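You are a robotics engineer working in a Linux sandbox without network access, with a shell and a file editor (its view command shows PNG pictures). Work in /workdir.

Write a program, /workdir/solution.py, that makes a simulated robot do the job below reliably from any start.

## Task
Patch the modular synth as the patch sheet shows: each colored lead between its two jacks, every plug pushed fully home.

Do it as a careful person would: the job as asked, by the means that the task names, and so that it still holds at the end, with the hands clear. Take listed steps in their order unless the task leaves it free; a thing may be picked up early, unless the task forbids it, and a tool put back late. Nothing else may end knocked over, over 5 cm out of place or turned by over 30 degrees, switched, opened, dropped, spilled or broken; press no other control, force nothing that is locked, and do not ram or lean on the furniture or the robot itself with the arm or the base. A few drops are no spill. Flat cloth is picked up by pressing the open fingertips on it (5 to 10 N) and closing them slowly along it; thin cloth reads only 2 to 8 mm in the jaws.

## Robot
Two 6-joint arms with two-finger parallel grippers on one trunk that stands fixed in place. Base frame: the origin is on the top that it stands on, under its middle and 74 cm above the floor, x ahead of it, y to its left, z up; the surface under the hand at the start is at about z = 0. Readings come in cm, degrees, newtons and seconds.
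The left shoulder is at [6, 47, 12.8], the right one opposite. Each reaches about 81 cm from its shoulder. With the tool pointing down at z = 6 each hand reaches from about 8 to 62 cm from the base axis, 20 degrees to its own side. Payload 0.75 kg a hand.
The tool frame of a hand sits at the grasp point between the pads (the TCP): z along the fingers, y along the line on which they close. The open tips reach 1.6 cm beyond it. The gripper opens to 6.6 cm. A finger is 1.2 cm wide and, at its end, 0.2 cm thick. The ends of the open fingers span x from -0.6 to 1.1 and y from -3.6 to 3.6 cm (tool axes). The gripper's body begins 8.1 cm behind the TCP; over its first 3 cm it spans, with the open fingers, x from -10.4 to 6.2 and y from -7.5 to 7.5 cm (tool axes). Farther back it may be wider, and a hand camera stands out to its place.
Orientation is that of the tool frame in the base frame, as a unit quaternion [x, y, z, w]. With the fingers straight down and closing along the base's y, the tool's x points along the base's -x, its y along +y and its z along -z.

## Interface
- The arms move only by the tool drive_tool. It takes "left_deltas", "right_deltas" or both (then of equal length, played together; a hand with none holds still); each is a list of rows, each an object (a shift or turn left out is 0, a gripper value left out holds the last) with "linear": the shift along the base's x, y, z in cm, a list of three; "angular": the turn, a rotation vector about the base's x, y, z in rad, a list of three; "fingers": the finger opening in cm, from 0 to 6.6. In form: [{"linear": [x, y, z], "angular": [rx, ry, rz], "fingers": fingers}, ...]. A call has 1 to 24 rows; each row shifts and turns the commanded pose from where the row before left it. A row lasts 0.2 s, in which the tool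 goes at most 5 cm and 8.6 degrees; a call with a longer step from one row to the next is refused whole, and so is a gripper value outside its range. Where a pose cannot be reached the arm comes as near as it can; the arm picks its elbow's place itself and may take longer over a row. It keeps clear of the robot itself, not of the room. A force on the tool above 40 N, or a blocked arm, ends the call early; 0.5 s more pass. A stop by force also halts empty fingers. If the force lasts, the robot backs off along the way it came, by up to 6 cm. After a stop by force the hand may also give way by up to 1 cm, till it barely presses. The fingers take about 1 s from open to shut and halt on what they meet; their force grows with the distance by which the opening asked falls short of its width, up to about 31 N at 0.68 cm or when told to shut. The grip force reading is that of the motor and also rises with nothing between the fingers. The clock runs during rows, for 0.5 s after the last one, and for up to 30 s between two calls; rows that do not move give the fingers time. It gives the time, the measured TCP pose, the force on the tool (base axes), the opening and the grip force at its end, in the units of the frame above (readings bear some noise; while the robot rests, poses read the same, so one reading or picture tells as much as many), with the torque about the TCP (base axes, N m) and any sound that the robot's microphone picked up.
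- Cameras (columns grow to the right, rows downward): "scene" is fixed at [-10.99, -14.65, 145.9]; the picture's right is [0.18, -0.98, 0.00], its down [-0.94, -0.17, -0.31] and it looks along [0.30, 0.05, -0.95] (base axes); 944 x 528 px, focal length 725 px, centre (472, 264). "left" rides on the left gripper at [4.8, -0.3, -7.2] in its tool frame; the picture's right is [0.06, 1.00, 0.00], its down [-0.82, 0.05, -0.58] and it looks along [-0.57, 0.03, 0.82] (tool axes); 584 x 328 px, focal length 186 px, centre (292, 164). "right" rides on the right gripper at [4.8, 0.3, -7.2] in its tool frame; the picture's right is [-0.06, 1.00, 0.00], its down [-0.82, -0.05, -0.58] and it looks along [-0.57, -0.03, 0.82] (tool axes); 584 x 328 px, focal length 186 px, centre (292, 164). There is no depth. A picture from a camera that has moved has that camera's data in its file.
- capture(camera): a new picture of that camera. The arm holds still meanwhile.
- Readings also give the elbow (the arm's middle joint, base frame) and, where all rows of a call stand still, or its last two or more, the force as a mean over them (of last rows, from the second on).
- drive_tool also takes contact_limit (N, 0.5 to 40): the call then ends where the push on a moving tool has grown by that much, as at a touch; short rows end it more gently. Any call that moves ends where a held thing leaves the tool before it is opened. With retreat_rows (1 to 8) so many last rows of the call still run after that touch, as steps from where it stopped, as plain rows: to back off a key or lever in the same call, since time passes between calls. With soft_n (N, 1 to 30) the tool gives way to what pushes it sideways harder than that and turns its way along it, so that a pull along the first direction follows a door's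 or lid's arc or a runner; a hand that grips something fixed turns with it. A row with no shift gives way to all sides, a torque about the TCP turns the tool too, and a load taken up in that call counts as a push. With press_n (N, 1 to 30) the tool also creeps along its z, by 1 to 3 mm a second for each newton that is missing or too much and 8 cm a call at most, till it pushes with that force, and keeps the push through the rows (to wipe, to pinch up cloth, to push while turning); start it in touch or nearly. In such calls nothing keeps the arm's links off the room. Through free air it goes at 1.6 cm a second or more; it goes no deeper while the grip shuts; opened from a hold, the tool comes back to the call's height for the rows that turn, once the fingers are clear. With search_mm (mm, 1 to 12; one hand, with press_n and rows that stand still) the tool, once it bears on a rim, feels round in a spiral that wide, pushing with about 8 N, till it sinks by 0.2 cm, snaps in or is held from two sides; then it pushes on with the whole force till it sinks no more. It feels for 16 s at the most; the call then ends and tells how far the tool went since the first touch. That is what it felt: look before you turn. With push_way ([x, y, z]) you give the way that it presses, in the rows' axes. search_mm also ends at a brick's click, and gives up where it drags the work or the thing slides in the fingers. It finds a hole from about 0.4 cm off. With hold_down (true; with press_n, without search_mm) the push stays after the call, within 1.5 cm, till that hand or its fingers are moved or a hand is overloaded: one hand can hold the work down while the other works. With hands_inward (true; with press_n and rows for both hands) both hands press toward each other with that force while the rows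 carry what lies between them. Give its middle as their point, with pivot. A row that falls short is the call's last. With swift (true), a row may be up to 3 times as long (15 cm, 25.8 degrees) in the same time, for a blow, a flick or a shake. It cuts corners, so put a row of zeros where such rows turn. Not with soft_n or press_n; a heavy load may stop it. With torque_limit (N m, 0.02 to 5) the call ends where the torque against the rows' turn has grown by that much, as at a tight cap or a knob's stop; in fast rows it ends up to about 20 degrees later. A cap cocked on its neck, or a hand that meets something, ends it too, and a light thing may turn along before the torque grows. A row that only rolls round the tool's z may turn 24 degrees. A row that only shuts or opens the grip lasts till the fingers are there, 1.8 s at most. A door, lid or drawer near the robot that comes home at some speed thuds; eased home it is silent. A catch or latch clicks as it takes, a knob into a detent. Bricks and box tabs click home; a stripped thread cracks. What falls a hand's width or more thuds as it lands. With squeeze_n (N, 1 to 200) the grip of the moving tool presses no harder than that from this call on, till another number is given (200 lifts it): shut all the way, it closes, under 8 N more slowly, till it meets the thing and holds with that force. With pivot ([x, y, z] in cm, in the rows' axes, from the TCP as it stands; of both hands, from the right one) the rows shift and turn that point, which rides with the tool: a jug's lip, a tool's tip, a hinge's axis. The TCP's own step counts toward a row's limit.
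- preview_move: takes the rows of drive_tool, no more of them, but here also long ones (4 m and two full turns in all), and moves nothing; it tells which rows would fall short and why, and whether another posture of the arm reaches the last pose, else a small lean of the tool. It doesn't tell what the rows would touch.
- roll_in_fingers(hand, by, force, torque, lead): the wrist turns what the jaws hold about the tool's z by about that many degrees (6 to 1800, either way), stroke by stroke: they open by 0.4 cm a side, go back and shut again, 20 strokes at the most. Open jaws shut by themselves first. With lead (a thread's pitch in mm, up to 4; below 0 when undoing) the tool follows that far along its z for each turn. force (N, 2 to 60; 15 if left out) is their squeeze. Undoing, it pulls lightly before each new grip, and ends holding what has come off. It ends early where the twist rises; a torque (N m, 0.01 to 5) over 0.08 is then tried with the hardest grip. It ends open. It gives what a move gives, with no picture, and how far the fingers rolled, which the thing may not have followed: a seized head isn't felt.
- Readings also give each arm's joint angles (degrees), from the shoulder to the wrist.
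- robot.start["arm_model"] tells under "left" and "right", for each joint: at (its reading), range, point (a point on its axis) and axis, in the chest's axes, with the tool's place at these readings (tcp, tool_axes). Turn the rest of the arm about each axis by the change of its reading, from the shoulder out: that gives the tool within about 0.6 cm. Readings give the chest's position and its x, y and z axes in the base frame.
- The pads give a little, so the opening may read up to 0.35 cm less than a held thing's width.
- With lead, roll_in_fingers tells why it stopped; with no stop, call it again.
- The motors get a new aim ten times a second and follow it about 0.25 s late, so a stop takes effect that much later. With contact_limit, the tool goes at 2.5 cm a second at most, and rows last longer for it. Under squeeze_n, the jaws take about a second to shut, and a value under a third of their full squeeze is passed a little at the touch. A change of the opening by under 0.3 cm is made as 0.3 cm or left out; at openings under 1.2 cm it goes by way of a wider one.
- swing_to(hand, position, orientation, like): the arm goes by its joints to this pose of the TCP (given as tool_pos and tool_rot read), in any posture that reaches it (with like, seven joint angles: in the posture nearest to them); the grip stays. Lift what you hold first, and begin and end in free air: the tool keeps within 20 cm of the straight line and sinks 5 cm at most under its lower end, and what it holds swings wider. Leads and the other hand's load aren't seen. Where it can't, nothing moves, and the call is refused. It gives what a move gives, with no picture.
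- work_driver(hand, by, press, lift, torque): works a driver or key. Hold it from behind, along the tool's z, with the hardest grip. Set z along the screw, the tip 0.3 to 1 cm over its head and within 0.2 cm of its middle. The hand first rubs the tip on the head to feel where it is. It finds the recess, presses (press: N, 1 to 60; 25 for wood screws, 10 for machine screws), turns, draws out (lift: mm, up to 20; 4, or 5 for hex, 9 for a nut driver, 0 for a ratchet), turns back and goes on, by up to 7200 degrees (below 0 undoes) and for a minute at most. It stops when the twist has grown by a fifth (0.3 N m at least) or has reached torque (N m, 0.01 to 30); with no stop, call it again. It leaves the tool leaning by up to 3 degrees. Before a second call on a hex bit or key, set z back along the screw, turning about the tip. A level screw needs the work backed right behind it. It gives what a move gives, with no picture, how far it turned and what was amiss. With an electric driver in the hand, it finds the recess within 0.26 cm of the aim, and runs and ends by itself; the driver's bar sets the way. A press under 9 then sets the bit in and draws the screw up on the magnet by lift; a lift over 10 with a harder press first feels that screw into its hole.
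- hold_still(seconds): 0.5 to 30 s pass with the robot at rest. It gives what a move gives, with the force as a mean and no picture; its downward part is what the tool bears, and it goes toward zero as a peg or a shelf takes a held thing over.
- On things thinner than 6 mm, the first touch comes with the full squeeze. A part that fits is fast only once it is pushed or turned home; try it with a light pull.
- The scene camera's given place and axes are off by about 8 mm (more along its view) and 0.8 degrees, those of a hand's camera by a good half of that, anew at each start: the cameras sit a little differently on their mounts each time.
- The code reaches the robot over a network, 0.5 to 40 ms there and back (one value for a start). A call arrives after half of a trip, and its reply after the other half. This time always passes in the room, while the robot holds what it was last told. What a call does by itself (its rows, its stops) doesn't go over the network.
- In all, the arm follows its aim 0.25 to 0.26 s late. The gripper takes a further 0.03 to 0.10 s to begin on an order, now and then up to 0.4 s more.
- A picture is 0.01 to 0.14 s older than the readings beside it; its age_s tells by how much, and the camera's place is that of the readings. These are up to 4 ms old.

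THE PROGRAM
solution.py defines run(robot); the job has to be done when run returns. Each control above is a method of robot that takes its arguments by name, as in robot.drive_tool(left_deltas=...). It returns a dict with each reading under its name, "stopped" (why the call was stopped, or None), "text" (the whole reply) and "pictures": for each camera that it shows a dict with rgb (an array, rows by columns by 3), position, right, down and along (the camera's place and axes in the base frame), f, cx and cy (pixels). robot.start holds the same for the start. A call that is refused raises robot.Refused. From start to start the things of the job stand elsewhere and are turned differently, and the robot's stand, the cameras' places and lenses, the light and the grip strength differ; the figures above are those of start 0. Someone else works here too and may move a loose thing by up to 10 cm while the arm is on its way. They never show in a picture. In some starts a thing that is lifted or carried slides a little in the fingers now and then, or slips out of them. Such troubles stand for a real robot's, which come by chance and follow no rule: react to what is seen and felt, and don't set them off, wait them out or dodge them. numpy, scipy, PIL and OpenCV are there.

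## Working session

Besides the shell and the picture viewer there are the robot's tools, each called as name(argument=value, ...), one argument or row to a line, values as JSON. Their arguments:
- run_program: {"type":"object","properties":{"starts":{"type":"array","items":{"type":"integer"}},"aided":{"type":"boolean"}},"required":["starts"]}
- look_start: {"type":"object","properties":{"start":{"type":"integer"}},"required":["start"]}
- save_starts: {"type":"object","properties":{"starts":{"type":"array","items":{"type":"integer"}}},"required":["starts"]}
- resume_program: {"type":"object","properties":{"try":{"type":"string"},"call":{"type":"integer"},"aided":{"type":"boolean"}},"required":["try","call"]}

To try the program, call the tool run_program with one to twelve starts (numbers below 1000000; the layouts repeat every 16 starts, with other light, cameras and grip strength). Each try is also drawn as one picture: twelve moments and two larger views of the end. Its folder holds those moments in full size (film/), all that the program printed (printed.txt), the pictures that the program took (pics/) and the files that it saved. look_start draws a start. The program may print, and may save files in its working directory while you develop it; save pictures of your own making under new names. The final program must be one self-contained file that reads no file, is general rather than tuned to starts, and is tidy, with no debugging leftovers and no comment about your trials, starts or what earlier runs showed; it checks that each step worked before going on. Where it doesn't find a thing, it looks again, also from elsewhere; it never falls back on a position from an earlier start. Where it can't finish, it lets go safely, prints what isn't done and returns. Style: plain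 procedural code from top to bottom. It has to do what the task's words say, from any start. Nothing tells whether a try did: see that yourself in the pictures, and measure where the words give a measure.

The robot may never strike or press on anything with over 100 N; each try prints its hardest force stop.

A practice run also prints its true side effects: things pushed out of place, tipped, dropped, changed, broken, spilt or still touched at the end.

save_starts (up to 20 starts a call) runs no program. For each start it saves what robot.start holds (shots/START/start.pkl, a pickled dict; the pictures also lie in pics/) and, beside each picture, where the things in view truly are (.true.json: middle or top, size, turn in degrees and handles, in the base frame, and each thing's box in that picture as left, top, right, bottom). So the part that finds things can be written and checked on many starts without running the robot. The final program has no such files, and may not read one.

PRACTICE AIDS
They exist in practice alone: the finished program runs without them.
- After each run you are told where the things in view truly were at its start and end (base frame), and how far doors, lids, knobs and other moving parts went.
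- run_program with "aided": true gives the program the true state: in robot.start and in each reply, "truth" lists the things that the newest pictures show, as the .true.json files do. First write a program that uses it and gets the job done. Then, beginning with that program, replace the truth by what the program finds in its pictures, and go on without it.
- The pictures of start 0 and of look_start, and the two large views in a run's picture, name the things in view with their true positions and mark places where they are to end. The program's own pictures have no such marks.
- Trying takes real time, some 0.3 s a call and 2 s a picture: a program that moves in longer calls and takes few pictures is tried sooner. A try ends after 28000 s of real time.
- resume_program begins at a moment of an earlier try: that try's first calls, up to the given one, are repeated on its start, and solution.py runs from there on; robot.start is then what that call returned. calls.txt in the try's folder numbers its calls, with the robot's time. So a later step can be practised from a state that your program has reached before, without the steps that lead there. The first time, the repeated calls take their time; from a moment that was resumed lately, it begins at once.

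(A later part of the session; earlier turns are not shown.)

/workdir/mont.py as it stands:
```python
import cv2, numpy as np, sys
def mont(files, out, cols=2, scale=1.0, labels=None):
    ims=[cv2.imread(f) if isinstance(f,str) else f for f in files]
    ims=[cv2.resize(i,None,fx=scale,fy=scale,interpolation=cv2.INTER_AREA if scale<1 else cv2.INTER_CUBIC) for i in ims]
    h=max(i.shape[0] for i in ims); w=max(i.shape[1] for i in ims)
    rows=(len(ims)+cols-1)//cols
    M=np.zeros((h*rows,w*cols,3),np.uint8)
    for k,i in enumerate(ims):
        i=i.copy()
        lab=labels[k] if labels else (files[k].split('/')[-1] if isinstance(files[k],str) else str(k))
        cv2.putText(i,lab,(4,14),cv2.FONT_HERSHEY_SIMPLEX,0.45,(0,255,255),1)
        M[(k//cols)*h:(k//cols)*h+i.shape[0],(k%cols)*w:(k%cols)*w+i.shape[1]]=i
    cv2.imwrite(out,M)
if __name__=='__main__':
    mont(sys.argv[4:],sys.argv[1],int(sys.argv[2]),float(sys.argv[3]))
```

```bash
cd /workdir && cat src/e_sheet.py src/f_grip.py
```

```text
def sheet_points(places, marks):
    """Where marks on the card's face (up its slope, to the left) lie for each place of its foot (x, y, yaw)."""
    c, s = np.cos(np.radians(places[:, 2:])), np.sin(np.radians(places[:, 2:]))
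    back, left = marks[:, 0] * np.sin(SHEET_LEAN), marks[:, 1]
    return np.stack([places[:, :1] + c * back - s * left, places[:, 1:2] + s * back + c * left,
                     marks[:, 0] * np.cos(SHEET_LEAN) + 0 * c], -1)


def read_sheet(views):
    """Finds the sheet and reads which two jacks each colour joins; None unless the reading is unambiguous."""
    dots = np.vstack([list(JACKS.values()), KNOBS]) * SHEET_SCALE + [SHEET_MIDDLE, 0]
    marks = np.vstack([dots, dots + [1.2, .7], dots - [1.3, .3], dots + [0, 1.4], dots - [0, 1.4]])
    inks = [np.log(cv2.GaussianBlur((v['rgb'] / S['white'][v['hand']]).min(2), (0, 0), 1) + 15).astype('f4')
            for v in views]

    def score_of(places):
        score = 0
        for view, ink in zip(views, inks):
            pixels = project(view, sheet_points(places, marks))
            values = np.where(unhidden(view, pixels), sample(ink, pixels), np.nan).reshape(len(places), 5, -1)
            score = score + np.nan_to_num(np.tanh(values[:, 1:] - values[:, :1])).mean((1, 2))
        return score

    seeds = []
    for yaw in range(-21, 22, 3):
        grid = np.stack(np.meshgrid(np.arange(40, 59, .7), np.arange(-24, 24, .6), [yaw]), -1).reshape(-1, 3)
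        scores = score_of(grid)
        seeds.append((scores.max(), tuple(grid[scores.argmax()])))
    places = np.array([seed + climb(lambda tries, k: score_of(seed + tries), (.5, .4, 2), 6)
                       for _, seed in sorted(seeds)[-3:]])
    place = places[score_of(places).argmax()]
    dev('sheet', place, score_of(places) / len(views))
    ring = np.array([rz(a)[:2, 0] for a in range(0, 360, 45)]) * .4
    spots = sheet_points(place[None], (dots[:len(JACKS), None] + ring).reshape(-1, 2)).reshape(len(JACKS), -1, 3)
    shown = [unhidden(view, project(view, spots)) for view in views]
    patch = {}
    for colour in COLOURS:
        cover = sum(np.nan_to_num(sample(tint(v, colour), project(v, spots))) * s for v, s in zip(views, shown)).sum(1)
        cover = cover / np.maximum(np.sum(shown, axis=(0, 2)), 4)
        first, second, third = np.argsort(-cover)[:3]
        if cover[second] < cover[third] + .4:
            return None
        patch[colour] = sorted((list(JACKS)[k] for k in (first, second)), key=lambda jack: -JACKS[jack][1])
    if len({jack for pair in patch.values() for jack in pair}) < 2 * len(patch):
        return None
    S['sheet'] = np.r_[place[:2], 0], rz(place[2]) @ ry(np.degrees(SHEET_LEAN) - 90)
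    return patch


def view_sheet(hand, heading, aside):
    for distance in (33, 29, 25):
        target = np.array([55, S['state'][1] / 2 + aside, 13])
        goal = aimed(hand, target, distance, facing(-SIDE[hand] * heading, 28), 25)
        if goal is not None and clearance(hand, goal, 6.6) > 2.5 and travel(hand, goal, 6.6):
            return [look(hand)]
    return []


def lean_of(held):
    return np.degrees(np.arcsin(held[1][2]))


def firm(hand):
    """Whether the plug sits in the fingers well enough to be put into a jack."""
    held = S['held'][hand]
    return 23 < lean_of(held) < 52 and abs(held[1][1]) < .2 and np.linalg.norm(middle_of(held) - PAD) < 1.1


def gaze(hand, target, distance=30, heading=0):
    """A picture of that place from above, or None where the arm cannot get one."""
    for aside, lean in ((0, 100), (0, 85), (30, 90), (0, 70), (60, 90), (30, 70), (-30, 90), (90, 90), (30, 55), (0, 55)):
        goal = aimed(hand, target, distance, facing(heading - SIDE[hand] * aside, lean), 25)
        if goal is not None and clearance(hand, goal, 6.6) > 3 and travel(hand, goal, 6.6, height=OVER_LOOPS - 4):
            return look(hand)
    return None


def grip_pose(plug, lean, side):
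    """The tool's pose on a plug, coming from that side; the wrist leans over the cord, so the camera sees the pin."""
    side = unit(side - plug[1] * (side @ plug[1]))
    s, c = np.sin(np.radians(lean)), np.cos(np.radians(lean))
    axes = frame(s * plug[1] - c * side, c * plug[1] + s * side)
    point = middle_of(plug) - axes @ PAD
    lowest = min((point + axes @ [x, 0, 1.6])[2] for x in (-.6, .7))
    return point - (lowest + .05) * (lowest < .35) * UP, axes


def backed(plug, lean, side, distance):
    """The pose from which the hand moves in on that grip."""
    point, axes = grip_pose(plug, lean, side)
    return point + distance * unit(side + .5 * UP), axes


def plan_grip(hand, plug):
    """The best grip that this arm can take without touching anything: its cost, lean and side; or None."""
    if plug[1][2] < -.6:
        best = S['state'][2] + SIDE[hand] * (165 if over_floor(*plug) < -.8 else 100)
        sides = [(abs(a) * .08, rz(best + a)[:, 0]) for a in range(-90, 91, 10)]
    else:
        sides = [(abs(a) * .6, turn(plug[1] * np.radians(a)) @ UP) for a in (0, -15, 15, -30, 30)]
    options = [(cost + 35 - lean + 30 * (lean < 26), lean, side)
               for cost, side in sides for lean in (35, 31, 27, 15, 0, -15)]
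    for cost, lean, side in sorted(options, key=lambda option: option[0]):
        postures = [inverse(hand, *backed(plug, lean, side, d)) for d in (0, 6)]
        if all(q is not None for q in postures) and np.abs(postures[0] - postures[1]).max() < 60:
            if min(clearance(hand, q, 3.2, low=True) for q in postures) > .5:
                return cost, lean, side
    return None


def crowding(view, plug):
    """The share of the strips beside a plug, where the fingers come down, that other leads take up."""
    across = unit(np.cross(plug[1], view['pose'][0] - plug[0]))
    points = np.array([plug[0] - s * plug[1] + u * across for s in np.arange(1, 3.3, .3)
                       for u in (-1.9, -1.6, -1.3, -1.05, 1.05, 1.3, 1.6, 1.9)])
    return sum(np.nan_to_num(sample(tint(view, colour), project(view, points))).mean() for colour in COLOURS)


def survey(hand, target, colour):
    """Looks at a place from two points; gives the first picture and the plugs of that colour that both show.

    It also notes where other leads lie, and where the synth stands if that is in view.
    """
    park(OTHER[hand])
    view = gaze(hand, target)
    if view is None or not slide(hand, tool(hand)[0] + 4 * unit((target - shoulder(hand))[[1, 0, 2]] * [-1, 1, 0])):
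        return None, []
    views = [view, look(hand)]
    if np.linalg.norm(target - on_panel(0, 0)) < 24 and not track_panel(dict(view)):
        track_panel(dict(view), wide=True)
    found = {wanted: [] for wanted in COLOURS if wanted == colour or wanted not in S['seen']}
    for wanted in found:
        for plug in spot_plugs(view, wanted):
            plug = fit_plug(views, wanted, plug, (.15, .03 * np.linalg.norm(plug[0] - view['pose'][0]), .08), unrest, 10)[0]
            if min(plug_quality(v, wanted, plug, strict=True) for v in views) > .65 and believable(view, plug):
                found[wanted].append(plug)
                S['seen'][wanted] = plug[0]
    return view, found[colour]


def search(colour):
    """Looks over the table, first where that colour was last seen; yields a hand and a plug that it can grip.

    A cord keeps the bend it lay in. Held by the plug on the bend's outer side as seen from the hand's own side,
    it rises in a plain arch; by the other one it curls over the panel.
    """
    stations = [(hand, np.array([x, SIDE[hand] * y, 0.])) for hand in HANDS
                for x, y in ((40, 40), (26, 40), (50, 30), (13, 26), (27, 10), (42, 10), (15, 6), (32, 54))]
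    last = S['seen'].get(colour)
    if last is None:
        stations.sort(key=lambda station: abs(station[1][1]) != 40)
    else:
        stations.sort(key=lambda station: np.linalg.norm((station[1] - last) * [1, .6, 0]))
        stations.insert(0, (stations[0][0], last * [1, 1, 0]))
    for viewer, target in stations:
        view, plugs = survey(viewer, target, colour)
        options = []
        for plug in plugs:
            for hand in HANDS:
                plan = plan_grip(hand, plug)
                curls = any(SIDE[hand] * (other[0] - plug[0]) @ np.cross(UP, plug[1]) < -.5 for other in plugs)
                if plan is not None:
                    options.append((plan[0] + 60 * crowding(view, plug) + 8 * (hand != viewer) + 60 * curls, hand, plug))
        dev('search', colour, viewer, target, [(c, h, p[0]) for c, h, p in options])
        for _, hand, plug in sorted(options, key=lambda option: option[0])[:1]:
            yield hand, plug


def check_grip(hand, views):
    """Measures how the plug sits in the fingers; tells whether it is there.

    The plug stays put in the hand's pictures, so their brightest values show it against a clean background.
    """
    before = S['held'][hand]

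    def strain(roots, ways):
        middles = roots - GRIP_AT * ways
        moved = np.sum((middles - middle_of(before)) ** 2, axis=1) + 4 * np.sum((ways - before[1]) ** 2, axis=1)
        beyond = middles[:, 2] - middles[:, 0] * ways[:, 2] / np.maximum(ways[:, 0], .3) - TIP_CORNER[2]
        return np.minimum(.05 * moved, .04) + .5 * middles[:, 1] ** 2 + ways[:, 1] ** 2 + np.maximum(beyond - .1, 0)

    view = {key: views[-1][key] for key in ('f', 'cx', 'cy', 'hand')}
    view.update(pose=mount(hand), rgb=np.max([v['rgb'] for v in views], axis=0))
    fits = [fit_plug([view], S['colour'], before, spread, strain, 18) for spread in ((.2, .25, .08), (.7, .6, .25))]
    held, quality = max(fits, key=lambda fit: (plug_score(view, S['colour'], fit[0][0][None], fit[0][1][None], 1.)
                                               - strain(fit[0][0][None], fit[0][1][None]))[0])
    dev('   in hand', hand, middle_of(held), lean_of(held), held[1][1], quality, opening(hand))
    if quality > .6:
        S['held'][hand] = held
    return quality > .6


def pick(hand, plug, penalty=unrest, height=OVER_LOOPS - 4):
    """Moves in on a plug, measuring it again on the way, and grips it; tells whether the hand has it."""
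    for attempt in range(3):
        plan = plan_grip(hand, plug)
        dev('pick', hand, plug, plan)
        if plan is None or not travel(hand, inverse(hand, *backed(plug, *plan[1:], 6)), 3.2, height=height * (attempt == 0)):
            return False
        views = [look(hand)]
        found, quality = fit_plug(views, S['colour'], plug, (.5, .8, .12), penalty)
        dev('   far', found, quality)
        if quality < .75 or not -2.5 < over_floor(*found) < 9:
            return False
        moved, plug = np.linalg.norm(found[0] - plug[0]) + 6 * np.linalg.norm(found[1] - plug[1]), found
        if moved > 2.5 and attempt < 2:
            continue
        close = backed(plug, *plan[1:], 1.8)
        if not slide(hand, *close, 8):
            return False
        settle(hand, *close, .15)
        views.append(look(hand))
        found, quality = fit_plug(views, S['colour'], plug, (.2, .3, .06), penalty)
        dev('   near', found, quality)
        if quality > .75 and np.linalg.norm(middle_of(found) - middle_of(plug)) < 1.2:
            point, axes = grip_pose(found, *plan[1:])
            q = inverse(hand, point, axes, 2.5)
            if q is not None and clearance(hand, q, low=True) > .2 and slide(hand, point, axes, 4):
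                grip(hand, 0)
                S['held'][hand] = in_tool(tool(hand), found)
                dev('   gripped', opening(hand))
                views = []
                for rise in (2.5, 2.5):
                    slide(hand, tool(hand)[0] + rise * UP, speed=8)
                    views.append(look(hand))
                if check_grip(hand, views):
                    return True
                slide(hand, point + .5 * UP, axes, 6)
                let_go(hand)
        slide(hand, *backed(plug, *plan[1:], 6), 8)
    return False


def let_go(hand):
    S['held'].pop(hand, None)
    grip(hand, 2.6)
    anchor(hand)


def lay_down(hand):
    """Lets go of the held plug, on the table before the synth unless the other hand holds the lead too high."""
    axes = facing(S['state'][2] - SIDE[hand] * 70, 65)
    lowest = max(-(axes @ point)[2] for point in (tip_of(S['held'][hand]), TIP_CORNER, PAD + [-.7, 0, .7]))
    for y in (24, 28, 20, 16, 12, 8, 4, 0, -4):
        goal = inverse(hand, on_panel(-15, SIDE[hand] * y, lowest + .8 - PANEL_Z), axes)
        if goal is not None and clearance(hand, goal, 2.6, low=True) > 1 and travel(hand, goal, speed=12, height=OVER_LOOPS):
            break
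    dev('laid down', hand, tool(hand)[0])
    let_go(hand)
    S['seen'][S['colour']] = tool(hand)[0]
    slide(hand, tool(hand)[0] - 6 * tool(hand)[1][:, 2])
    park(hand)


def dangle(hand):
    """Lifts the lead by its plug till the other plug hangs over the lane before the synth; gives that place."""
    side, yaw = SIDE[hand], S['state'][2]
    axes = facing(yaw - side * 85, 65)
    for y in (20, 24, 28, 32, 36):
        goal = inverse(hand, on_panel(-16, side * y, 40 - PANEL_Z), axes)
        if goal is not None and goal[2] > 28 and clearance(hand, goal, partner=parking(OTHER[hand])) > 2:
            if park(OTHER[hand]) and travel(hand, goal, speed=14, height=34):
                return on_panel(-16, side * (y - 6), 5 - PANEL_Z)
            break
    return None


def hand_over(hand):
    """Gets the lead's other plug into the other hand; tells whether that worked."""
    other, foot = OTHER[hand], dangle(hand)
    dev('dangle', hand, foot)
    snap()
    if foot is None:
        return False
    for heading, distance in ((75, 22), (60, 22), (45, 24)):
        goal = aimed(other, foot, distance, facing(S['state'][2] + SIDE[hand] * heading, 50), 22)
        if goal is None or clearance(other, goal, 6.6) < 1 or not travel(other, goal, 6.6, height=OVER_LOOPS):
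            continue
        before = None
        for _ in range(8):
            wait(other, 9 if before is None else 2.3)
            plugs = [p for p in spot_plugs(look(other), S['colour'], slant) if np.linalg.norm(p[0] - foot) < 16]
            if not plugs:
                break
            plug = min(plugs, key=lambda p: np.linalg.norm(p[0] - foot))
            dev('   hanging', plug, over_floor(*plug), tool(hand)[0])
            if plug[1][2] > -.85 and tool(hand)[0][2] < 46:
                slide(hand, tool(hand)[0] + 2.5 * UP, speed=3)
            elif before is not None and np.linalg.norm(np.cross(plug[0] - before[0], unit(plug[0] - tool(other)[0]))) < .5:
                if pick(other, plug, slant, 0):
                    return True
                break
            before = plug
    return False
```

```bash
cd /workdir && cat src/g_patch.py src/h_run.py src/z_dev.py; cat sm.py; cat t16.py
```

```text
def upright_pose(held, root, heading, tilt=0):
    """The tool's pose that stands the held plug with its pin's root at that point, its cord tilted ahead."""
    axes = rz(heading) @ ry(tilt) @ frame(-UP, [1, 0, 0]) @ frame(held[1], UP).T
    return root - axes @ held[0], axes


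def push_pose(jack, height, heading):
    """The tool's pose with the fingers' lowest corners on the jack's axis, that high over the panel."""
    axes = facing(heading, 35)
    return jack_point(jack) + height * UP + .12 * rz(heading)[:, 0] - axes @ TIP_CORNER, axes


def hover_pose(hand, jack, heading, tilt=0):
    return upright_pose(S['held'][hand], jack_point(jack) + 10 * UP - 1.5 * rz(heading)[:, 0], heading, tilt)


def plan_heading(hand, jack):
    """The best way for the tool to face at a jack; None where this arm has no way."""
    best, away = None, parking(OTHER[hand])
    held = S['held'].pop(hand, None)
    for angle in np.arange(-80, 81, 5):
        heading = S['state'][2] + angle
        poses = [push_pose(jack, BODY_END, heading)]
        poses += [upright_pose(held, jack_point(jack) + z * UP, heading) for z in (1., 8)] if held else []
        postures = [inverse(hand, *pose) for pose in poses]
        if any(q is None for q in postures):
            continue
        gap = min(clearance(hand, q, 2.6, skip=jack, partner=away) for q in postures)
        cost = (abs(angle + 15 * SIDE[hand]) * .3 + 15 * max(1.4 - gap, 0)
                + max(28 - postures[0][4], 0) + max(60 - postures[0][2], 0) * .5)
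        if gap > .1 and (best is None or cost < best[0]):
            best = cost, heading, gap
    S['held'].update({hand: held} if held else {})
    dev('heading', hand, jack, best)


def bring(hand, jack, heading):
    """Takes the held plug over its jack, and one in the other hand aside, with the cord tilted ahead to lie back."""
    other = OTHER[hand]
    slide(hand, tool(hand)[0] + max(17 - tool(hand)[0][2], 0) * UP)
    goals = [q for q in (inverse(hand, *hover_pose(hand, jack, heading, tilt)) for tilt in (35, 25, 12, 0)) if q is not None]
    if not goals:
        return False
    if other not in S['held']:
        return park(other) and travel(hand, goals[0], speed=10, height=20)
    for aside, angle in ((17, 30), (20, 40), (23, 50), (15, 55)):
        spot = on_panel(-3, JACKS[jack][1] + SIDE[other] * aside, 13)
        waiting = upright_pose(S['held'][other], spot, S['state'][2] - SIDE[other] * angle, 35)
        if together({hand: goals[0], other: inverse(other, *waiting)}):
            return True
    return False


def height_in(view, jack, colour, guess):
    """How high the root of the pin stands over its jack in that picture, or None if no plug shows there.

    The deeper a plug sits, the less it can lean.
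    """
    def stray(roots, ways):
        entry = roots + ways * (roots[:, 2:] - PANEL_Z) - jack_point(jack)
        stiffness = np.interp(roots[:, 2] - PANEL_Z, (.6, 1.8), (20, 2))
        return .5 * np.sum(entry[:, :2] ** 2, axis=1) + stiffness * np.sum(ways[:, :2] ** 2, axis=1)

    plug, quality = fit_plug([view], colour, (jack_point(jack) + guess * UP, -UP), (.5, .2, .05), stray, 12)
    dev('   stands', jack, plug[0] - jack_point(jack), plug[1], quality)
    return plug[0][2] - PANEL_Z if quality > .6 else None


def look_at_panel(hand):
    view = look(hand)
    track_panel(view, note=False)
    return view


def line_up(hand, jack, heading):
    """Brings the held plug down over a jack, measuring both the plug and the panel; tells whether that worked."""
    views, found = [], 0
    for back, aside, height in ((3, 0, 5), (2, .6, 3.8), (1, -.6, 2.8), (0, 0, 2)):
        tip = jack_point(jack) + rz(heading) @ [-back, aside, height]
        point, axes = upright_pose(S['held'][hand], tip + PIN * UP, heading)
        q = inverse(hand, point, axes, 2.5)
        if q is None or clearance(hand, q, skip=jack) < 0 or not slide(hand, point, axes, 7):
            return False
        views.append(look(hand))
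        found += track_panel(views[-1]) or (not found and track_panel(views[-1], wide=True))
    return check_grip(hand, views) and firm(hand) and found >= 2


def approach(hand, base, axes, tip):
    """Brings the pin's tip to just over a point. It always comes from above, so the joints trail in the same way."""
    error = np.zeros(3)
    for attempt in range(5):
        for height in (1.8, 1.2, .75, .35):
            if not slide(hand, base - error + height * UP - axes @ tip, axes, 4):
                return False
        view = look_at_panel(hand)
        sight = mount(hand)[1].T @ (tip - mount(hand)[0])
        error = np.clip(view['pose'][0] + view['pose'][1] @ sight - spot_of(hand, tip), -.3, .3)
        offset = spot_of(hand, tip) + error - base
        dev('   approach', offset, error)
        if np.hypot(*offset[:2]) < .1 + .02 * attempt:
            break
    return True


def poke(hand, base, tip):
    """Lowers the held plug in short steps till it meets resistance; gives how deep its tip gets below base."""
    for _ in range(9):
        depth = (base - spot_of(hand, tip))[2]
        dev('   poke', spot_of(hand, tip) - base, S['reading'][hand + '_wrist_force'])
        if depth > 1.25 or upthrust(hand) > 7 + 2 * max(depth, 0) or not slide(hand, tool(hand)[0] - .3 * UP, speed=2):
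            break
    return depth


def insert(hand, jack, heading):
    """Stands the held plug in a jack and lets go of it; tells whether that worked.

    It aims a little short, since a tip that meets the rim is pushed ahead.
    """
    for short in (.12, .12, .3, -.05, .45, -.2):
        if not line_up(hand, jack, heading):
            return False
        base, tip = jack_point(jack) - short * rz(heading)[:, 0], tip_of(S['held'][hand])
        axes = upright_pose(S['held'][hand], base, heading)[1]
        if not approach(hand, base, axes, tip):
            return False
        depth = poke(hand, base, tip)
        if depth > .6:
            height = height_in(look_at_panel(hand), jack, S['colour'], PIN - depth)
            if height is not None and height < PIN - .6:
                let_go(hand)
                S['standing'][jack] = S['colour']
                return True
        slide(hand, base + 1.5 * UP - axes @ tip, axes, 4)
    return False


def bear_down(hand, base, axes, most):
    """Pushes the fingertips down toward `base` harder and harder, till the plug under them sits on its jack."""
    was_low = False
    for force in range(3, most, 4):
        target = base + ((spot_of(hand, TIP_CORNER) - base)[2] - .45) * UP
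        q = inverse(hand, target - axes @ TIP_CORNER, axes, 2.5)
        if q is None:
            break
        points, turns, _ = chain(hand, q)
        torque = np.sum(np.cross(target - points, -UP) * turns, axis=1) / 100
        lead = GIVE * force * torque + play(hand, q) * np.sign(torque)
        through = drive({hand: [forward(hand, q - errors(hand)[:6] + lead)] * 2})
        offset = spot_of(hand, TIP_CORNER) - base
        dev('   bear', force, offset, S['reading'][hand + '_wrist_force'], opening(hand))
        if not through or np.hypot(*offset[:2]) > .8 or offset[2] < BODY_END - .7 or (was_low and upthrust(hand) > 20):
            break
        was_low = offset[2] < BODY_END + .5


def push_home(hand, jack):
    """Closes the fingers round the cord and pushes on the plug's shoulder; tells whether it is seen to be home."""
    heading = plan_heading(hand, jack)
    if heading is None or not park(OTHER[hand]):
        return False
    colour, ahead = S['standing'][jack], rz(heading)[:, 0]
    point, axes = push_pose(jack, BODY_END + 2.6, heading)
    outside = point - 3.5 * ahead
    if not travel(hand, inverse(hand, outside, axes, 2.5), 2.6, 16, OVER_LOOPS * (np.linalg.norm(tool(hand)[0] - outside) > 10)):
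        return False
    for attempt in range(4):
        view = look(hand)
        track_panel(view)
        height = height_in(view, jack, colour, 1.2 if attempt == 0 else .3)
        home = height is not None and height < (.17 if attempt < 2 else .26)
        if height is None or home or attempt == 3:
            break
        point, axes = push_pose(jack, height + BODY_END + .6, heading)
        if not slide(hand, point, axes, 5):
            break
        settle(hand, point, axes, .1, TIP_CORNER)
        grip(hand, .5)
        bear_down(hand, jack_point(jack) + .12 * ahead, axes, 32 + 2 * attempt)
        slide(hand, *push_pose(jack, max(spot_of(hand, TIP_CORNER)[2] - PANEL_Z, BODY_END) + .8, heading), 4)
        let_go(hand)
        slide(hand, outside, axes, 6)
    slide(hand, outside - 4 * ahead + 4 * UP, axes)
    if height is None:
        del S['standing'][jack]
    dev('home', jack, height)
    snap()
    return home


def plug_in(hand, jack):
    """Takes the held plug to a jack and stands it there; tells whether that worked."""
    heading = plan_heading(hand, jack)
    if heading is None or not bring(hand, jack, heading):
        return False
    snap()
    if not insert(hand, jack, heading):
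        return False
    ahead = rz(heading)[:, 0]
    slide(hand, tool(hand)[0] - 3.5 * ahead + 1.5 * UP, speed=5)
    slide(hand, tool(hand)[0] - 4 * ahead + 4 * UP)
    return True


def take_back(hand, jack):
    """Draws a plug out of its jack again, so that its lead can be lifted by it."""
    colour = S['standing'].pop(jack)
    if park(OTHER[hand]) and pick(hand, (jack_point(jack) + 1.2 * UP, -UP), slant):
        return True
    S['standing'][jack] = colour
    return False


def advance(colour, pair):
    """Takes the step that the lead's state calls for; tells whether both its plugs are home after it."""
    jacks, hands = dict(zip(HANDS, pair)), dict(zip(pair, HANDS))
    held, vacant = list(S['held']), [jack for jack in pair if jack not in S['standing']]
    checkpoint('%s %s %s' % (colour, held, vacant))
    if not vacant:
        return all([push_home(hands[jack], jack) for jack in sorted(pair, key=lambda j: tool(hands[j])[0][2])])
    if len(held) == len(vacant):
        hand = min(held[::-1], key=firm)
        if not any(firm(hand) and plug_in(hand, jacks[hand] if jacks[hand] in vacant else vacant[0]) for _ in range(2)):
            lay_down(hand)
    elif held:
        if not hand_over(held[0]):
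            lay_down(held[0])
    elif len(vacant) == 2 or not any(take_back(hands[jack], jack) for jack in pair if jack not in vacant):
        any(pick(hand, plug) for hand, plug in search(colour))
    return False


def patch_lead(colour, pair):
    """Works on a lead till both its plugs are home, or leaves the hands empty; tells whether they are home."""
    S['colour'] = colour
    for _ in range(24):
        try:
            if S['reading']['time'] < PATIENCE and advance(colour, pair):
                return True
        except InterruptedError:
            continue
    empty_hands()
    return False


def empty_hands():
    while S['held']:
        try:
            lay_down(min(S['held'], key=lambda hand: tool(hand)[0][2]))
        except InterruptedError:
            continue


def inspect(jack, colour):
    """Looks at a plug from before the synth; tells whether it is seen to be home."""
    hand = 'left' if jack_point(jack)[1] > 0 else 'right'
    park(OTHER[hand])
    for aside in (25, 45, 5):
        goal = aimed(hand, jack_point(jack) + 1.5 * UP, 15, facing(S['state'][2] - SIDE[hand] * aside, 55), 5)
        if goal is None or clearance(hand, goal, 6.6) < 2:
            continue
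        if travel(hand, goal, 6.6, height=OVER_LOOPS * (np.abs(goal - joints(hand)).max() > 50)):
            height = height_in(look_at_panel(hand), jack, colour, .3)
            if height is not None and height < .3:
                return True
    return False


def study():
    """Calibrates both arms on the synth and reads the sheet; gives the patch, or None."""
    views = []
    for hand in HANDS:
        park(OTHER[hand])
        if not any(calibrate(hand) for _ in range(3)):
            return None
        views += view_sheet(hand, 30, 0)
    patch = read_sheet(views)
    for hand, heading, aside in (('right', 15, -10), ('left', 15, 10), ('left', 40, -8), ('right', 40, 8)):
        if patch is None and park(OTHER[hand]):
            views += view_sheet(hand, heading, aside)
            patch = read_sheet(views)
    dev(patch)
    return patch


def precedence(pair):
    """The far row comes first, since plugs in the near row bar the way to it; then wide leads, then from the left."""
    (x0, y0), (x1, y1) = (JACKS[jack] for jack in pair)
    return -x0 - x1, y1 - y0, -y0


def run(robot):
    begin(robot)
    patch = S['patch'] = S.get('patch') or study()
    if patch is None:
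        print('Not done: the synth or its patch sheet could not be made out, so no lead is patched.')
    undone = order = sorted(patch or {}, key=lambda colour: precedence(patch[colour]))
    for _ in range(3):
        if undone:
            for colour in undone:
                if colour in S.setdefault('done', []): continue
                if patch_lead(colour, patch[colour]): S['done'].append(colour)
            checkpoint('inspect')
            S['done'] = []
            plugs = sorted(S['standing'].items(), key=lambda item: -JACKS[item[0]][1])
            home = [jack for jack, colour in plugs if inspect(jack, colour)]
            undone = [colour for colour in order if not set(patch[colour]) <= set(home)]
    for hand in HANDS:
        park(hand)
    for colour in undone:
        print('Not done: the %s lead is not seen to be home in %s and %s.' % (colour, *patch[colour]))
    snap()


import pickle, glob, os, time
LOG=[]; CALLS=[0]; MAXCK=70
def fmt(a):
    if isinstance(a,np.ndarray): return np.array2string(a,precision=2,suppress_small=True,max_line_width=300)
    if isinstance(a,(float,np.floating)): return '%.2f'%a
    if isinstance(a,(tuple,list)): return '('+' '.join(fmt(b) for b in a)+')'
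    return str(a)
def dev(*a):
    with open('dev.txt','a') as f: f.write('[%d %.0fs] '%(CALLS[0],S['reading']['time'])+' '.join(fmt(b) for b in a)+'\n')
def snap(): S['robot'].capture(camera='scene')
class Spy:
    def __init__(s,r): s.r=r; s.start=r.start; s.Refused=r.Refused
    def __getattr__(s,n):
        def call(**k):
            r=getattr(s.r,n)(**k); CALLS[0]+=1
            if n=='capture': LOG.append(dict(call=CALLS[0],cam=k['camera'],truth=r.get('truth'),state=S['state'].copy(),reading={a:b for a,b in S['reading'].items() if a not in('pictures','truth')},held=dict(S['held']),white=S['white'],colour=S['colour'],sheet=S['sheet'],standing=dict(S['standing']),mount=S['mount'],pic={a:b for a,b in r['pictures'][k['camera']].items() if a!='rgb'}))
            else:
                extra=[l for l in r['text'].split('\n') if l.strip() and not l.startswith(('left','right','chest','time','truth','stops so far'))]
                if extra: dev('   >>',str(extra)[:400])
            return r
        return call
def checkpoint(tag):
    dev('== checkpoint',tag)
    if os.path.exists('/workdir/STOP'): raise SystemError('stop')
    S['cks']=S.get('cks',0)+1
    if S['cks']>MAXCK: raise SystemError('too many steps')
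    os.makedirs('ck',exist_ok=True)
    pickle.dump({k:v for k,v in S.items() if k!='robot' and k!='reading'}|{'key':key_of(S['reading']),'calls':CALLS[0]},open('ck/%04d.pkl'%CALLS[0],'wb'))
    pickle.dump(LOG,open('log.pkl','wb'))
def key_of(r): return np.r_[r['left_tool_pos'],r['right_tool_pos'],r['time']/20]
_begin=begin
def begin(robot):
    robot=Spy(robot)
    if robot.start.get('time',1)==0: return _begin(robot)
    now=robot.start if 'left_tool_pos' in robot.start else robot.r.hold_still(seconds=0.5)
    cks=[pickle.load(open(f,'rb')) for f in sorted(glob.glob('/workdir/runs/*/ck/*.pkl'))[-600:]]
    ck=min(cks[::-1],key=lambda c:np.abs(c['key']-key_of(now)).max())
    S.update(ck); S.update(robot=robot,reading=now,resumed=True); CALLS[0]=ck['calls']+(now is not robot.start)
    dev('resumed',np.abs(ck['key']-key_of(now)).max())
_run=run
def run(robot):
    try: _run(robot)
    finally: pickle.dump(LOG,open('log.pkl','wb'))
_dev=dev
def dev(*a):
    _dev(*a)
    if os.path.exists('/workdir/STOP') or S['reading']['time']>LIMIT: raise SystemError('stop')
LIMIT=2400
import sys,re,glob
# compact story of a run: python3 sm.py run [from to]
f=sorted(glob.glob(f'runs/{sys.argv[1]}*/dev.txt'))[0]
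lo,hi=(int(sys.argv[2]),int(sys.argv[3])) if len(sys.argv)>3 else (0,1e9)
line=''; last=None; pk=None
def nums(t): return [float(x) for x in re.findall(r'-?\d+\.\d*',t)]
for l in open(f):
    m=re.match(r'\[(\d+) (\d+)s\]\s+(.*)',l)
    if not m or not lo<=int(m.group(1))<=hi: continue
    t=m.group(3); w=t.split()
    if pk is not None and not t.startswith(('poke','>>')): line+=' IN' if pk<-.6 else ' miss'; pk=None
    if t.startswith('== checkpoint'):
        if line: print(line[:230])
        line='%s %ss %s'%(m.group(1),m.group(2),re.sub(r"[\[\]',]",'',t[14:].split('] [')[0]).replace('left','L').replace('right','R'))+' v%d:'%(t.split('] [')[-1].count("'")//2)
    elif w[0]=='search': line+=' srch%s%d'%(w[2][0].upper(),t.count('left')+t.count('right')-1)
    elif w[0]=='pick': line+=' pick'+w[1][0].upper()+('(none)' if t.endswith('None') else '')
    elif w[0] in('far','near') and nums(t)[-1]<.76: line+=' %s!%.2f'%(w[0],nums(t)[-1])
    elif t.startswith('in hand'): n=nums(t); line+=' [%s %.0f%s]'%(w[2][0].upper(),n[3],' z%.1f q%.1f'%(n[2],n[5]) if n[5]<.8 or abs(n[2]-1.1)>.65 else '')
    elif w[0]=='poke': pk=nums(t)[2]
    elif w[0]=='hanging': line+='h' if line.endswith('h') else ' h'
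    elif w[0]=='dangle': line+=' dangle'+('(none)' if 'None' in t else '')
    elif w[0]=='heading' and 'None' in t: line+=' noheading'
    elif w[0]=='together' and nums(t)[0]<.8: line+=' tog%.1f'%nums(t)[0]
    elif w[0]=='home': line+=' home:%s'%w[-1]
    elif w[0]=='laid': line+=' LAY'+w[2][0].upper()
    elif w[0]=='!!': line+=' '+' '.join(w[1:3]).upper()
    elif w[0]=='>>' and t!=">> ['heard: snap']": line+=' <'+('left-tool' if 'left the tool' in t else re.sub(r"[\[\]']",'',t[3:])[:50])+'>'
print(line[:230])
from dev.rp import *
import json
V=list(views('012_start0',True))
S['held']={}; S['sheet']=None; S['colour']=None
way=np.array([np.cos(.57),0,np.sin(.57)]); held=(PAD+GRIP_AT*way,way)
P={'red': ['OSC RAMP', 'FILTER IN'], 'orange': ['ENV OUT', 'AMP LEVEL'], 'yellow': ['SEQ PITCH', 'OSC PITCH'], 'green': ['SEQ GATE', 'ENV GATE'], 'blue': ['FILTER OUT', 'AMP IN']}
log=[]
plan_heading.__globals__['dev']=lambda *a:log.append(a[-1])
for order in (('blue','yellow','red','orange','green'),):
  print(order)
  for k in range(0,16):
    T=json.load(open(glob.glob(f'/workdir/shots/{k}/pics/*scene.true.json')[0]))['things']
    y=[t for t in T if 'synth' in t['name']][0]
    S['state'][:3]=[*y['centre'][:2],y['yaw']+90]; S['standing']={}; log.clear()
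    for c in order:
        for h,j in zip(HANDS,P[c]):
            S['held']={h:held}; plan_heading(h,j); S['standing'][j]=c
    print('%2d %5.1f %3.0f'%(k,*S['state'][1:3]),' '.join('%4.0f/%.1f'%(b[1]-S['state'][2],b[2]) if b else '  ----  ' for b in log))
```

```bash
cd /workdir && ls runs | tail -12; ls runs/026_start3 runs/026_start3/film; python3 sm.py 026_start3; cat sel.py; cat dev/rp.py
```

```text
021_start0
022_start0
023_start0
023_start3
024_start21
024_start3
025_start0
025_start5
026_start15
026_start2
026_start3
026_start4
runs/026_start3:
calls.txt
ck
dev.txt
film
film.png
log.pkl
pics
printed.txt
solution.py

runs/026_start3/film:
00_0s.png
01_84s.png
02_162s.png
03_264s.png
04_462s.png
05_586s.png
06_773s.png
07_952s.png
08_1007s.png
09_1051s.png
10_1075s.png
11_1108s.png
32 50s blue  v2: srchL0 srchL2 pickL [L 35]
51 78s blue L v2: dangle hhhhh pickR [R 36]
77 124s blue L R v2: [R 38] IN
106 155s blue L v1: [L 31] IN
141 194s blue  v0: home:0.09 home:0.11
177 235s yellow  v2: srchL2 pickL [L 35]
193 257s yellow L v2: dangle hhhhh pickR [R 37]
222 305s yellow L R v2: [R 39] IN
266 351s yellow L v1: [L 36] IN
303 393s yellow  v0: home:0.08 home:0.10
343 438s red  v2: srchL0 srchL0 srchR0 srchR2 pickR [R 32]
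371 474s red R v2: dangle hhh pickL [L 35]
393 513s red R L v2: [L 39] IN
426 548s red R v1: [R 34] IN
455 582s red  v0: home:0.07 home:0.11
487 620s orange  v2: srchL2 pickL [L 36]
502 640s orange L v2: dangle hhhh pickR pickR [R 36]
528 685s orange L R v2: [R 38] IN
557 717s orange L v1: [L 33] IN
592 755s orange  v0: home:0.10 home:0.11
629 798s green  v2: srchR2 pickR [R 37]
645 816s green R v2: dangle hh pickL [L 36]
664 849s green R L v2: [L 35] IN
691 878s green R v1: [R 32] IN
721 912s green  v0: home:0.10 home:0.13
757 952s inspect v0:
770 969s blue  v0: home:0.12 home:0.09
779 984s yellow  v0: home:0.11 home:0.11
789 1002s orange  v0: home:0.13 home:0.08
798 1018s inspect v0:
811 1036s blue  v0: home:0.11 home:0.09
820 1051s yellow  v0: home:0.14 home:0.12
830 1069s orange  v0: home:0.11 home:0.09
839 1086s inspect v0:
# python3 sel.py cols scale run:call,call ...   (any camera) -> v/m.png
import sys,glob,os,pickle,cv2
from mont import mont
ims=[];labs=[]
for spec in sys.argv[3:]:
    run,calls=spec.split(':'); d=glob.glob(f'/workdir/runs/{run}*')[0]
    L=pickle.load(open(d+'/log.pkl','rb'))
    files=[f for f in sorted(glob.glob(d+'/pics/*.png'),key=lambda f:int(os.path.basename(f).split('_')[0])) if '/000_' not in f]
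    files=files[:len(L)] if L[0]['call']<6 else files[-len(L):]
    for c in calls.split(','):
        a,b=(c.split('-')*2)[:2]
        sel=[(e,f) for e,f in zip(L,files) if int(a)<=e['call']<=int(b)] or [min(zip(L,files),key=lambda x:abs(x[0]['call']-int(a)))]
        for e,f in sel:
            i=(255*(cv2.imread(f)/255.)**.75).astype('u1')
            if e['cam']=='scene': i=i[110:438,190:774]
            ims.append(i); labs.append('%s %d %s'%(run[-7:],e['call'],e['cam']))
mont(ims,'/workdir/v/m.png',int(sys.argv[1]),float(sys.argv[2]),labs)
import sys, glob, pickle, os
sys.path.insert(0,'/workdir')
from mont import mont
def load(parts='abcde'):
    g={'dev':lambda *a:None,'checkpoint':lambda *a:None}
    for p in parts:
        for f in glob.glob(f'/workdir/src/{p}_*.py'): exec(compile(open(f).read(),f,'exec'),g)
    return g
globals().update(load('abcdefg'))
np.set_printoptions(suppress=True,precision=2,linewidth=220)
def views(run,final=False):
    d=glob.glob(f'/workdir/runs/{run}*')[0]
    L=pickle.load(open(d+'/log.pkl','rb'))
    files=[f for f in sorted(glob.glob(d+'/pics/*.png'),key=lambda f:int(os.path.basename(f).split('_')[0])) if '/000_' not in f][-len(L):]
    cks=sorted(glob.glob(d+'/ck/*.pkl'))
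    sy=[t for e in L for t in e['truth'] or [] if t['name']=='modular synth']
    if cks: S.update(pickle.load(open(cks[-1],'rb')))
    if sy: S['tsy']=sy[0]
    for e,f in zip(L,files):
        assert e['cam'] in os.path.basename(f),(e['cam'],f)
        if e['cam']=='scene': continue
        S.update(state=L[-1]['state'] if final else e['state'],mount=e['mount'],reading=e['reading'],standing=e['standing']); S.update({k:e[k] for k in ('held','white','colour','sheet') if e.get(k) is not None or k=='sheet' and k in e})
        h=e['cam']; v={k:e['pic'][k] for k in ('f','cx','cy')}
        v.update(rgb=cv2.imread(f)[...,::-1].copy(),hand=h,read=read_joints(h),width=opening(h),truth=e['truth'],call=e['call'],file=f,log=e); v['pose']=camera(h,v['read'])
        yield v
def truths(v,sy=None):
    T=v['truth'] or []
    for t in T:
        if t['name']=='modular synth': S['tsy']=t
    sy=S['tsy']; out=[]
    for t in T:
        if t['name'].endswith(' plug'):
            c=np.array(t['centre'])+[S['state'][0]-sy['centre'][0],S['state'][1]-sy['centre'][1],0]
            out.append((t['name'][:-5],c,rz(t['yaw']-90)[:,0],t['tilt']))
    return out
S['white']={h:np.array([1.15,1,.86],'f4') for h in HANDS}
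def draw_plug(v,plug,scale=4,half=None,gamma=.7):
    root,way=plug; c=project(v,root-.3*way); d=np.linalg.norm(root-v['pose'][0])
    half=half or int(4.6*v['f']/max((root-v['pose'][0])@v['pose'][1][:,2],3))
    sc=400/(2*half)
    M=np.array([[sc,0,200-sc*c[0]],[0,sc,200-sc*c[1]]])
    im=cv2.warpAffine((255*(v['rgb'][...,::-1]/255.)**gamma).astype('u1'),M,(400,400),flags=cv2.INTER_CUBIC)
    sight=v['pose'][0]-root+1.9*way; tw=unit(sight-way*(sight@way)); ax=np.array([way,np.cross(tw,way),tw])
    for p in project(v,root+OUTLINE[0].reshape(-1,3)@ax):
        q=M@[*p,1]; cv2.circle(im,(int(q[0]*16),int(q[1]*16)),14,(0,255,0),-1,cv2.LINE_AA,4)
    return im
```

View /workdir/start0/pics/000_scene.png

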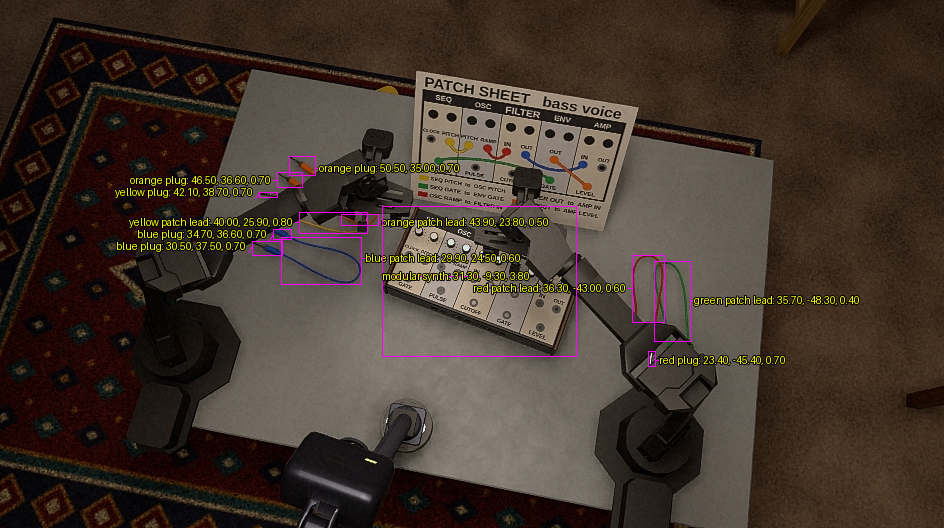

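```bash
cd /workdir && python3 sel.py 3 1 026_start3:53,56,58,64,70,80,759-769 && python3 sm.py 026_start2 && python3 sm.py 026_start4 && python3 sm.py 026_start15
```

```text
34 48s blue  v2: srchL0 srchL1 pickL [L 36]
53 78s blue L v2: dangle hh pickR [R 35]
72 113s blue L R v2: [R 36] IN
104 147s blue L v1: [L 32] [L 26] LAYL
132 186s blue  v1: pickR [R 31]
144 198s blue R v2: dangle LAYR
155 230s blue  v2: srchR2 pickR [R 14]
171 253s blue R v2: dangle LAYR
182 285s blue  v2: srchR2 pickR [R 48]
200 311s blue R v2: dangle hh pickL far!0.66 LAYR
216 350s blue  v2: srchR2 pickR [R 35]
232 371s blue R v2: dangle LAYR
243 402s blue  v2: srchR2 pickR far!0.63 srchR1 pickR [R 36]
265 438s blue R v2: dangle LAYR
276 468s blue  v2: srchR3 pickR [R 37]
293 492s blue R v2: dangle LAYR
304 523s blue  v2: srchR1 pickR [R 41]
321 547s blue R v2: dangle LAYR
332 578s blue  v2: srchR2 pickR <stopped in row 5 (right hand): the force on the to> pickR <left-tool> LOST RIGHT
351 605s blue  v2: srchR2 pickR [R 36]
365 622s blue R v2: dangle hh LAYR
383 667s blue  v2: srchR2 pickR [R 38]
399 687s blue R v2: dangle LAYR
410 719s blue  v2: srchR2 pickR LOST RIGHT
428 741s yellow  v2: srchL2 pickL [L 37]
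444 763s yellow L v2: dangle hhhhh pickR [R 36]
470 808s yellow L R v2: [R 38] miss [R 33] IN
523 864s yellow L v1: [L 32] [L 32] LAYL
551 904s yellow  v1: pickR [R 23]
562 916s yellow R v2: dangle LAYR
573 949s yellow  v2: srchR1 pickR [R 12]
589 969s yellow R v2: dangle h LAYR
603 1006s yellow  v2: srchR2 pickR [R 29]
620 1031s yellow R v2: dangle hhhh pickL(none) LAYR
638 1075s yellow  v2: srchR2 pickR [R 17 z1.4 q0.7]
655 1097s yellow R v2: dangle LAYR
666 1129s yellow  v2: srchR2 pickR [R 36]
682 1151s yellow R v2: dangle h LAYR
696 1188s yellow  v2: srchR2 pickR [R 32]
713 1212s yellow R v2: dangle hhhh pickL(none) LAYR
732 1256s yellow  v2: srchR2 pickR <stopped in row 1 (right hand): the force on the to> LOST RIGHT
745 1277s yellow  v2: srchR2 pickR [R 36]
759 1296s yellow R v2: dangle h LAYR
773 1332s yellow  v2: srchR3 pickR [R 34 z1.2 q0.7]
789 1353s yellow R v2: dangle h LAYR
803 1390s yellow  v2: srchR0 srchR0 srchR0 srchR0 srchR0 srchR0 srchR0 srchL0 srchL0 srchR0 srchR0 srchL0 srchL0 srchL0 srchL0 srchL0 srchL0
876 1476s yellow  v2: srchR0 srchR0 srchR0 srchR0 srchR0 srchR0 srchR0 srchL0 srchL0 srchR0 srchR0 srchL0 srchL0 srchL0 srchL0 srchL0 srchL0
948 1556s yellow  v2: srchR0 srchR0 srchR0 srchR1 pickR pickR LOST RIGHT
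975 1593s red  v2: srchR2 pickR [R 34]
990 1613s red R v2: dangle hhhh pickL pickL [L 30]
1019 1659s red R L v2: [L 32] [L 38] LAYL
1045 1696s red R v2: dangle hh pickL pickL [L 35]
1071 1736s red R L v2: [L 30] [L 35] LAYL
1098 1774s red R v2: dangle hh pickL pickL [L 35]
1120 1812s red R L v2: [L 31] [L 31] LAYL
1147 1851s red R v2: dangle hh pickL pickL [L 36]
1168 1889s red R L v2: [L 38] [L 28] LAYL
1195 1928s red R v2: dangle hh pickL pickL pickL LAYR
1214 1969s red  v2: srchR2 pickR [R 34]
1230 1992s red R v2: dangle hh pickL pickL pickL LAYR
1249 2034s red  v2: srchR1 pickR [R 31 z1.2 q0.7]
1265 2056s red R v2: dangle hh pickL pickL(none) LAYR
1280 2094s red  v2: srchR1 pickR [R 16]
1296 2116s red R v2: dangle hhhh pickL LOST LEFT
1320 2159s red R v2: dangle hh pickL LOST LEFT
1343 2200s red R v2: dangle hh pickL(none) LAYR
1357 2234s red  v2: srchR2 pickR [R 34 z0.6 q0.7]
1373 2256s red R v2: dangle hh pickL pickL(none) LAYR
1388 2294s red  v2: srchR2 pickR [R 39 z0.6 q0.7]
1405 2317s red R v2: dangle hh pickL pickL(none) LAYR
1420 2355s red  v2:
36 52s blue  v2: srchL0 srchL2 pickL [L 35]
55 80s blue L v2: dangle hhh pickR [R 34]
78 119s blue L R v2: [R 36] miss [R 33] IN
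135 176s blue L v1: [L 31] IN
165 209s blue  v0: home:0.02 home:0.08
203 252s yellow  v2: srchL2 pickL [L 35]
218 274s yellow L v2: dangle hhhh pickR [R 38]
243 316s yellow L R v2: [R 39] IN
292 366s yellow L v1: [L 34] miss [L 33] miss [L 30] miss [L 30] [L 31] LAYL
378 462s yellow  v1: pickR pickR pickR srchL0 srchL0 srchL0 srchL0 srchL0 srchL0 srchR0 srchL0 srchR0 srchL0 srchL0 srchR0 srchR0 srchR0 srchR0 srchR0 srchR0
463 577s yellow  v1: pickR [R 41]
475 591s yellow R v2: dangle hh LAYR
491 632s yellow  v2: srchR4 pickR [R 37]
507 653s yellow R v2: dangle hh pickL [L 35]
525 685s yellow R L v2: tog0.4 [L 32] IN
557 719s yellow R v1: [R 36] IN
602 766s yellow  v0: home:0.09 home:0.13
638 808s red  v2: srchR2 pickR [R 37]
655 827s red R v2: dangle h LAYR
667 860s red  v2: srchR4 pickR [R 31]
683 882s red R v2: dangle hhh pickL(none) LAYR
697 918s red  v2: srchR1 pickR [R 17]
712 938s red R v2: dangle hhhh pickL pickL [L 34]
738 983s red R L v2: LAYR
742 994s red L v2: dangle hh LAYL
758 1036s red  v2: srchL1 pickL [L 14]
775 1058s red L v2: dangle hh LAYL
792 1099s red  v2: srchL3 pickL [L 27]
807 1119s red L v2: dangle hh LAYL
824 1163s red  v2: srchL2 pickL [L -2]
840 1185s red L v2: dangle hhh LAYL
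860 1231s red  v2: srchL1 pickL [L 29]
876 1253s red L v2: dangle hhh pickR [R 51]
897 1293s red L R v2: [R 51] IN [R 49] IN
987 1385s red L v1: [L 26] [L 25] LAYL
1015 1427s red  v1: pickR far!0.55 srchL0 srchL0 srchL0 srchL0 srchL0 srchL1 pickL far!0.73 srchR0 srchL0 srchR1 pickR [R 48]
1071 1507s red R v1: [R 63] <stopped in row 10 (right hand): the force on the t> LAYR
1086 1523s red  v1: pickR far!0.00 srchL0 <stopped in row 19 (right hand): the arm was blocke> srchL0 srchL0 srchR0 srchR0 srchL2 pickL [L 35]
1124 1578s red L v1: [L 31] [L 32] LAYL
1151 1620s red  v1: pickR far!0.13 srchL1 pickL LOST LEFT
1171 1651s red  v1: pickR far!0.26 srchL1 pickL [L 41 z-0.4 q0.9] LAYL
1195 1699s orange  v2: srchL1 pickL [L 36]
1210 1716s orange L v2: dangle LAYL
1222 1750s orange  v2: srchL1 pickL [L 37]
1238 1771s orange L v2: dangle LAYL
1249 1802s orange  v2: srchL1 pickL [L 36]
1264 1822s orange L v2: dangle LAYL
1274 1852s orange  v2: srchL1 pickL [L 37]
1290 1874s orange L v2: dangle hhhh pickR [R 35]
1314 1913s orange L R v2: [R 36] IN
1353 1954s orange L v1: [L 36] IN
1383 1987s orange  v0: home:0.07 home:0.06
1418 2028s green  v2: srchR2 pickR [R 34]
1433 2047s green R v2: dangle hhhhhh pickL pickL [L 37]
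1464 2099s green R L v2: [L 34] IN
1492 2130s green R v1: [R 34] miss [R 33] miss [R 33] miss [R 33] IN
1582 2222s green  v0: home:0.08 home:0.10
1620 2264s inspect v0:
1635 2284s blue  v0: home:None home:-0.03
1644 2299s blue  v1: pickL srchL0 srchL0 srchL0 srchL0 srchL0 srchL0 srchL0 srchL0 srchL0 srchR0 srchR0 srchR0 srchR0 srchR0 srchR0 srchR0 srchR0
1715 2379s blue  v1: pickL srchL0 srchL0 srchL0 srchL0
32 43s blue  v2: srchL0 srchL2 pickL [L 34]
51 70s blue L v2: dangle hhh pickR [R 40]
73 109s blue L R v2: [R 42] IN
106 144s blue L v1: [L 31] IN
156 196s blue  v0: home:0.07 home:0.07
193 238s yellow  v2: srchL2 pickL [L 36]
209 258s yellow L v2: dangle hhhh pickR [R 36]
233 301s yellow L R v2: [R 35] IN
261 332s yellow L v1: [L 34] IN
296 370s yellow  v0: home:0.13 home:0.10
330 409s red  v2: srchL0 srchL0 srchL1 pickL pickL pickL near!0.38 srchL0 srchL0 srchL0 srchL0 srchR0 srchL0 srchR2 pickR [R 36]
396 511s red R v2: dangle hh pickL [L 16]
420 549s red R L v2: LAYL
423 558s red R v2: dangle hh pickL(none) LAYR
436 590s red  v2: srchR1 pickR [R 35]
453 614s red R v2: dangle hh pickL LAYR
468 652s red  v2: srchR2 pickR [R 15 z1.2 q0.8]
484 674s red R v2: dangle hh pickL(none) LAYR
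497 709s red  v2: srchR2 pickR [R 15 z1.2 q0.7]
514 732s red R v2: dangle hh pickL LAYR
529 769s red  v2: srchR2 pickR [R 14 z1.1 q0.7]
545 790s red R v2: dangle hhhhhh pickL(none) LAYR
566 840s red  v2: srchR1 pickR [R 13 z1.3 q0.7]
583 862s red R v2: dangle hh pickL LAYR
598 900s red  v2: srchR1 pickR [R 15 z1.1 q0.7]
614 922s red R v2: dangle hh pickL(none) LAYR
627 958s red  v2: srchR1 pickR [R 16 z1.1 q0.7]
644 980s red R v2: dangle hhh pickL(none) LAYR
659 1020s red  v2: srchR1 pickR [R 14 z0.8 q0.7]
675 1041s red R v2: dangle hh pickL(none) LAYR
688 1076s red  v2: srchR1 pickR [R 15 z1.2 q0.7]
704 1098s red R v2: dangle hhh pickL(none) LAYR
719 1137s red  v2: srchR1 pickR [R 14 z1.2 q0.7]
735 1158s red R v2: dangle hh pickL(none) LAYR
748 1194s orange  v2: srchL1 pickL [L 37]
764 1214s orange L v2: dangle hhhhh pickR [R 36]
790 1261s orange L R v2: [R 36] IN
817 1290s orange L v1: [L 33] miss [L 32] miss [L 33] miss [L 32] miss [L 32] miss [L 35] miss [L 35] miss [L 34] miss [L 32] miss [L 33] miss [L 34] miss [L 34] miss LAYL
1184 1643s orange  v1: pickR pickR [R 29]
1196 1657s orange R v2: dangle hh pickL(none) LAYR
1209 1694s orange  v2: srchR2 pickR LOST RIGHT
1223 1721s orange  v2: srchR3 pickR LOST RIGHT
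1236 1747s orange  v2: srchR3 pickR [R 34]
1252 1770s orange R v2: dangle hhhh pickL pickL far!0.55 LAYR
1274 1824s orange  v2: srchR1 pickR [R 34]
1291 1847s orange R v2: dangle hhhhhh pickL LAYR
1315 1901s orange  v2: srchR2 pickR [R 39]
1331 1924s orange R v2: dangle hh pickL pickL pickL LAYR
1366 1979s orange  v2: srchR2 pickR LOST RIGHT
1380 2001s orange  v2: srchR1 pickR [R 31]
1395 2019s orange R v2: dangle hhhh pickL(none) LAYR
1413 2063s orange  v2: srchR2 pickR LOST RIGHT
1426 2083s orange  v2: srchR2 pickR [R 29]
1441 2101s orange R v2: dangle hhhh pickL pickL pickL [L 16]
1477 2155s orange R L v2: LAYL
1481 2165s orange R v2: dangle hhhhhhhh pickL pickL pickL [L 25]
1527 2232s orange R L v2: [L 28] <left-tool> LOST RIGHT
1545 2250s orange L v2: dangle hhhhhhhhhhhh pickR pickR LOST RIGHT LAYL
1589 2341s green  v2: srchR2 pickR [R 35]
1603 2357s green R v2: dangle hhh pickL(none) LAYR
1618 2395s green  v2: srchR1
```

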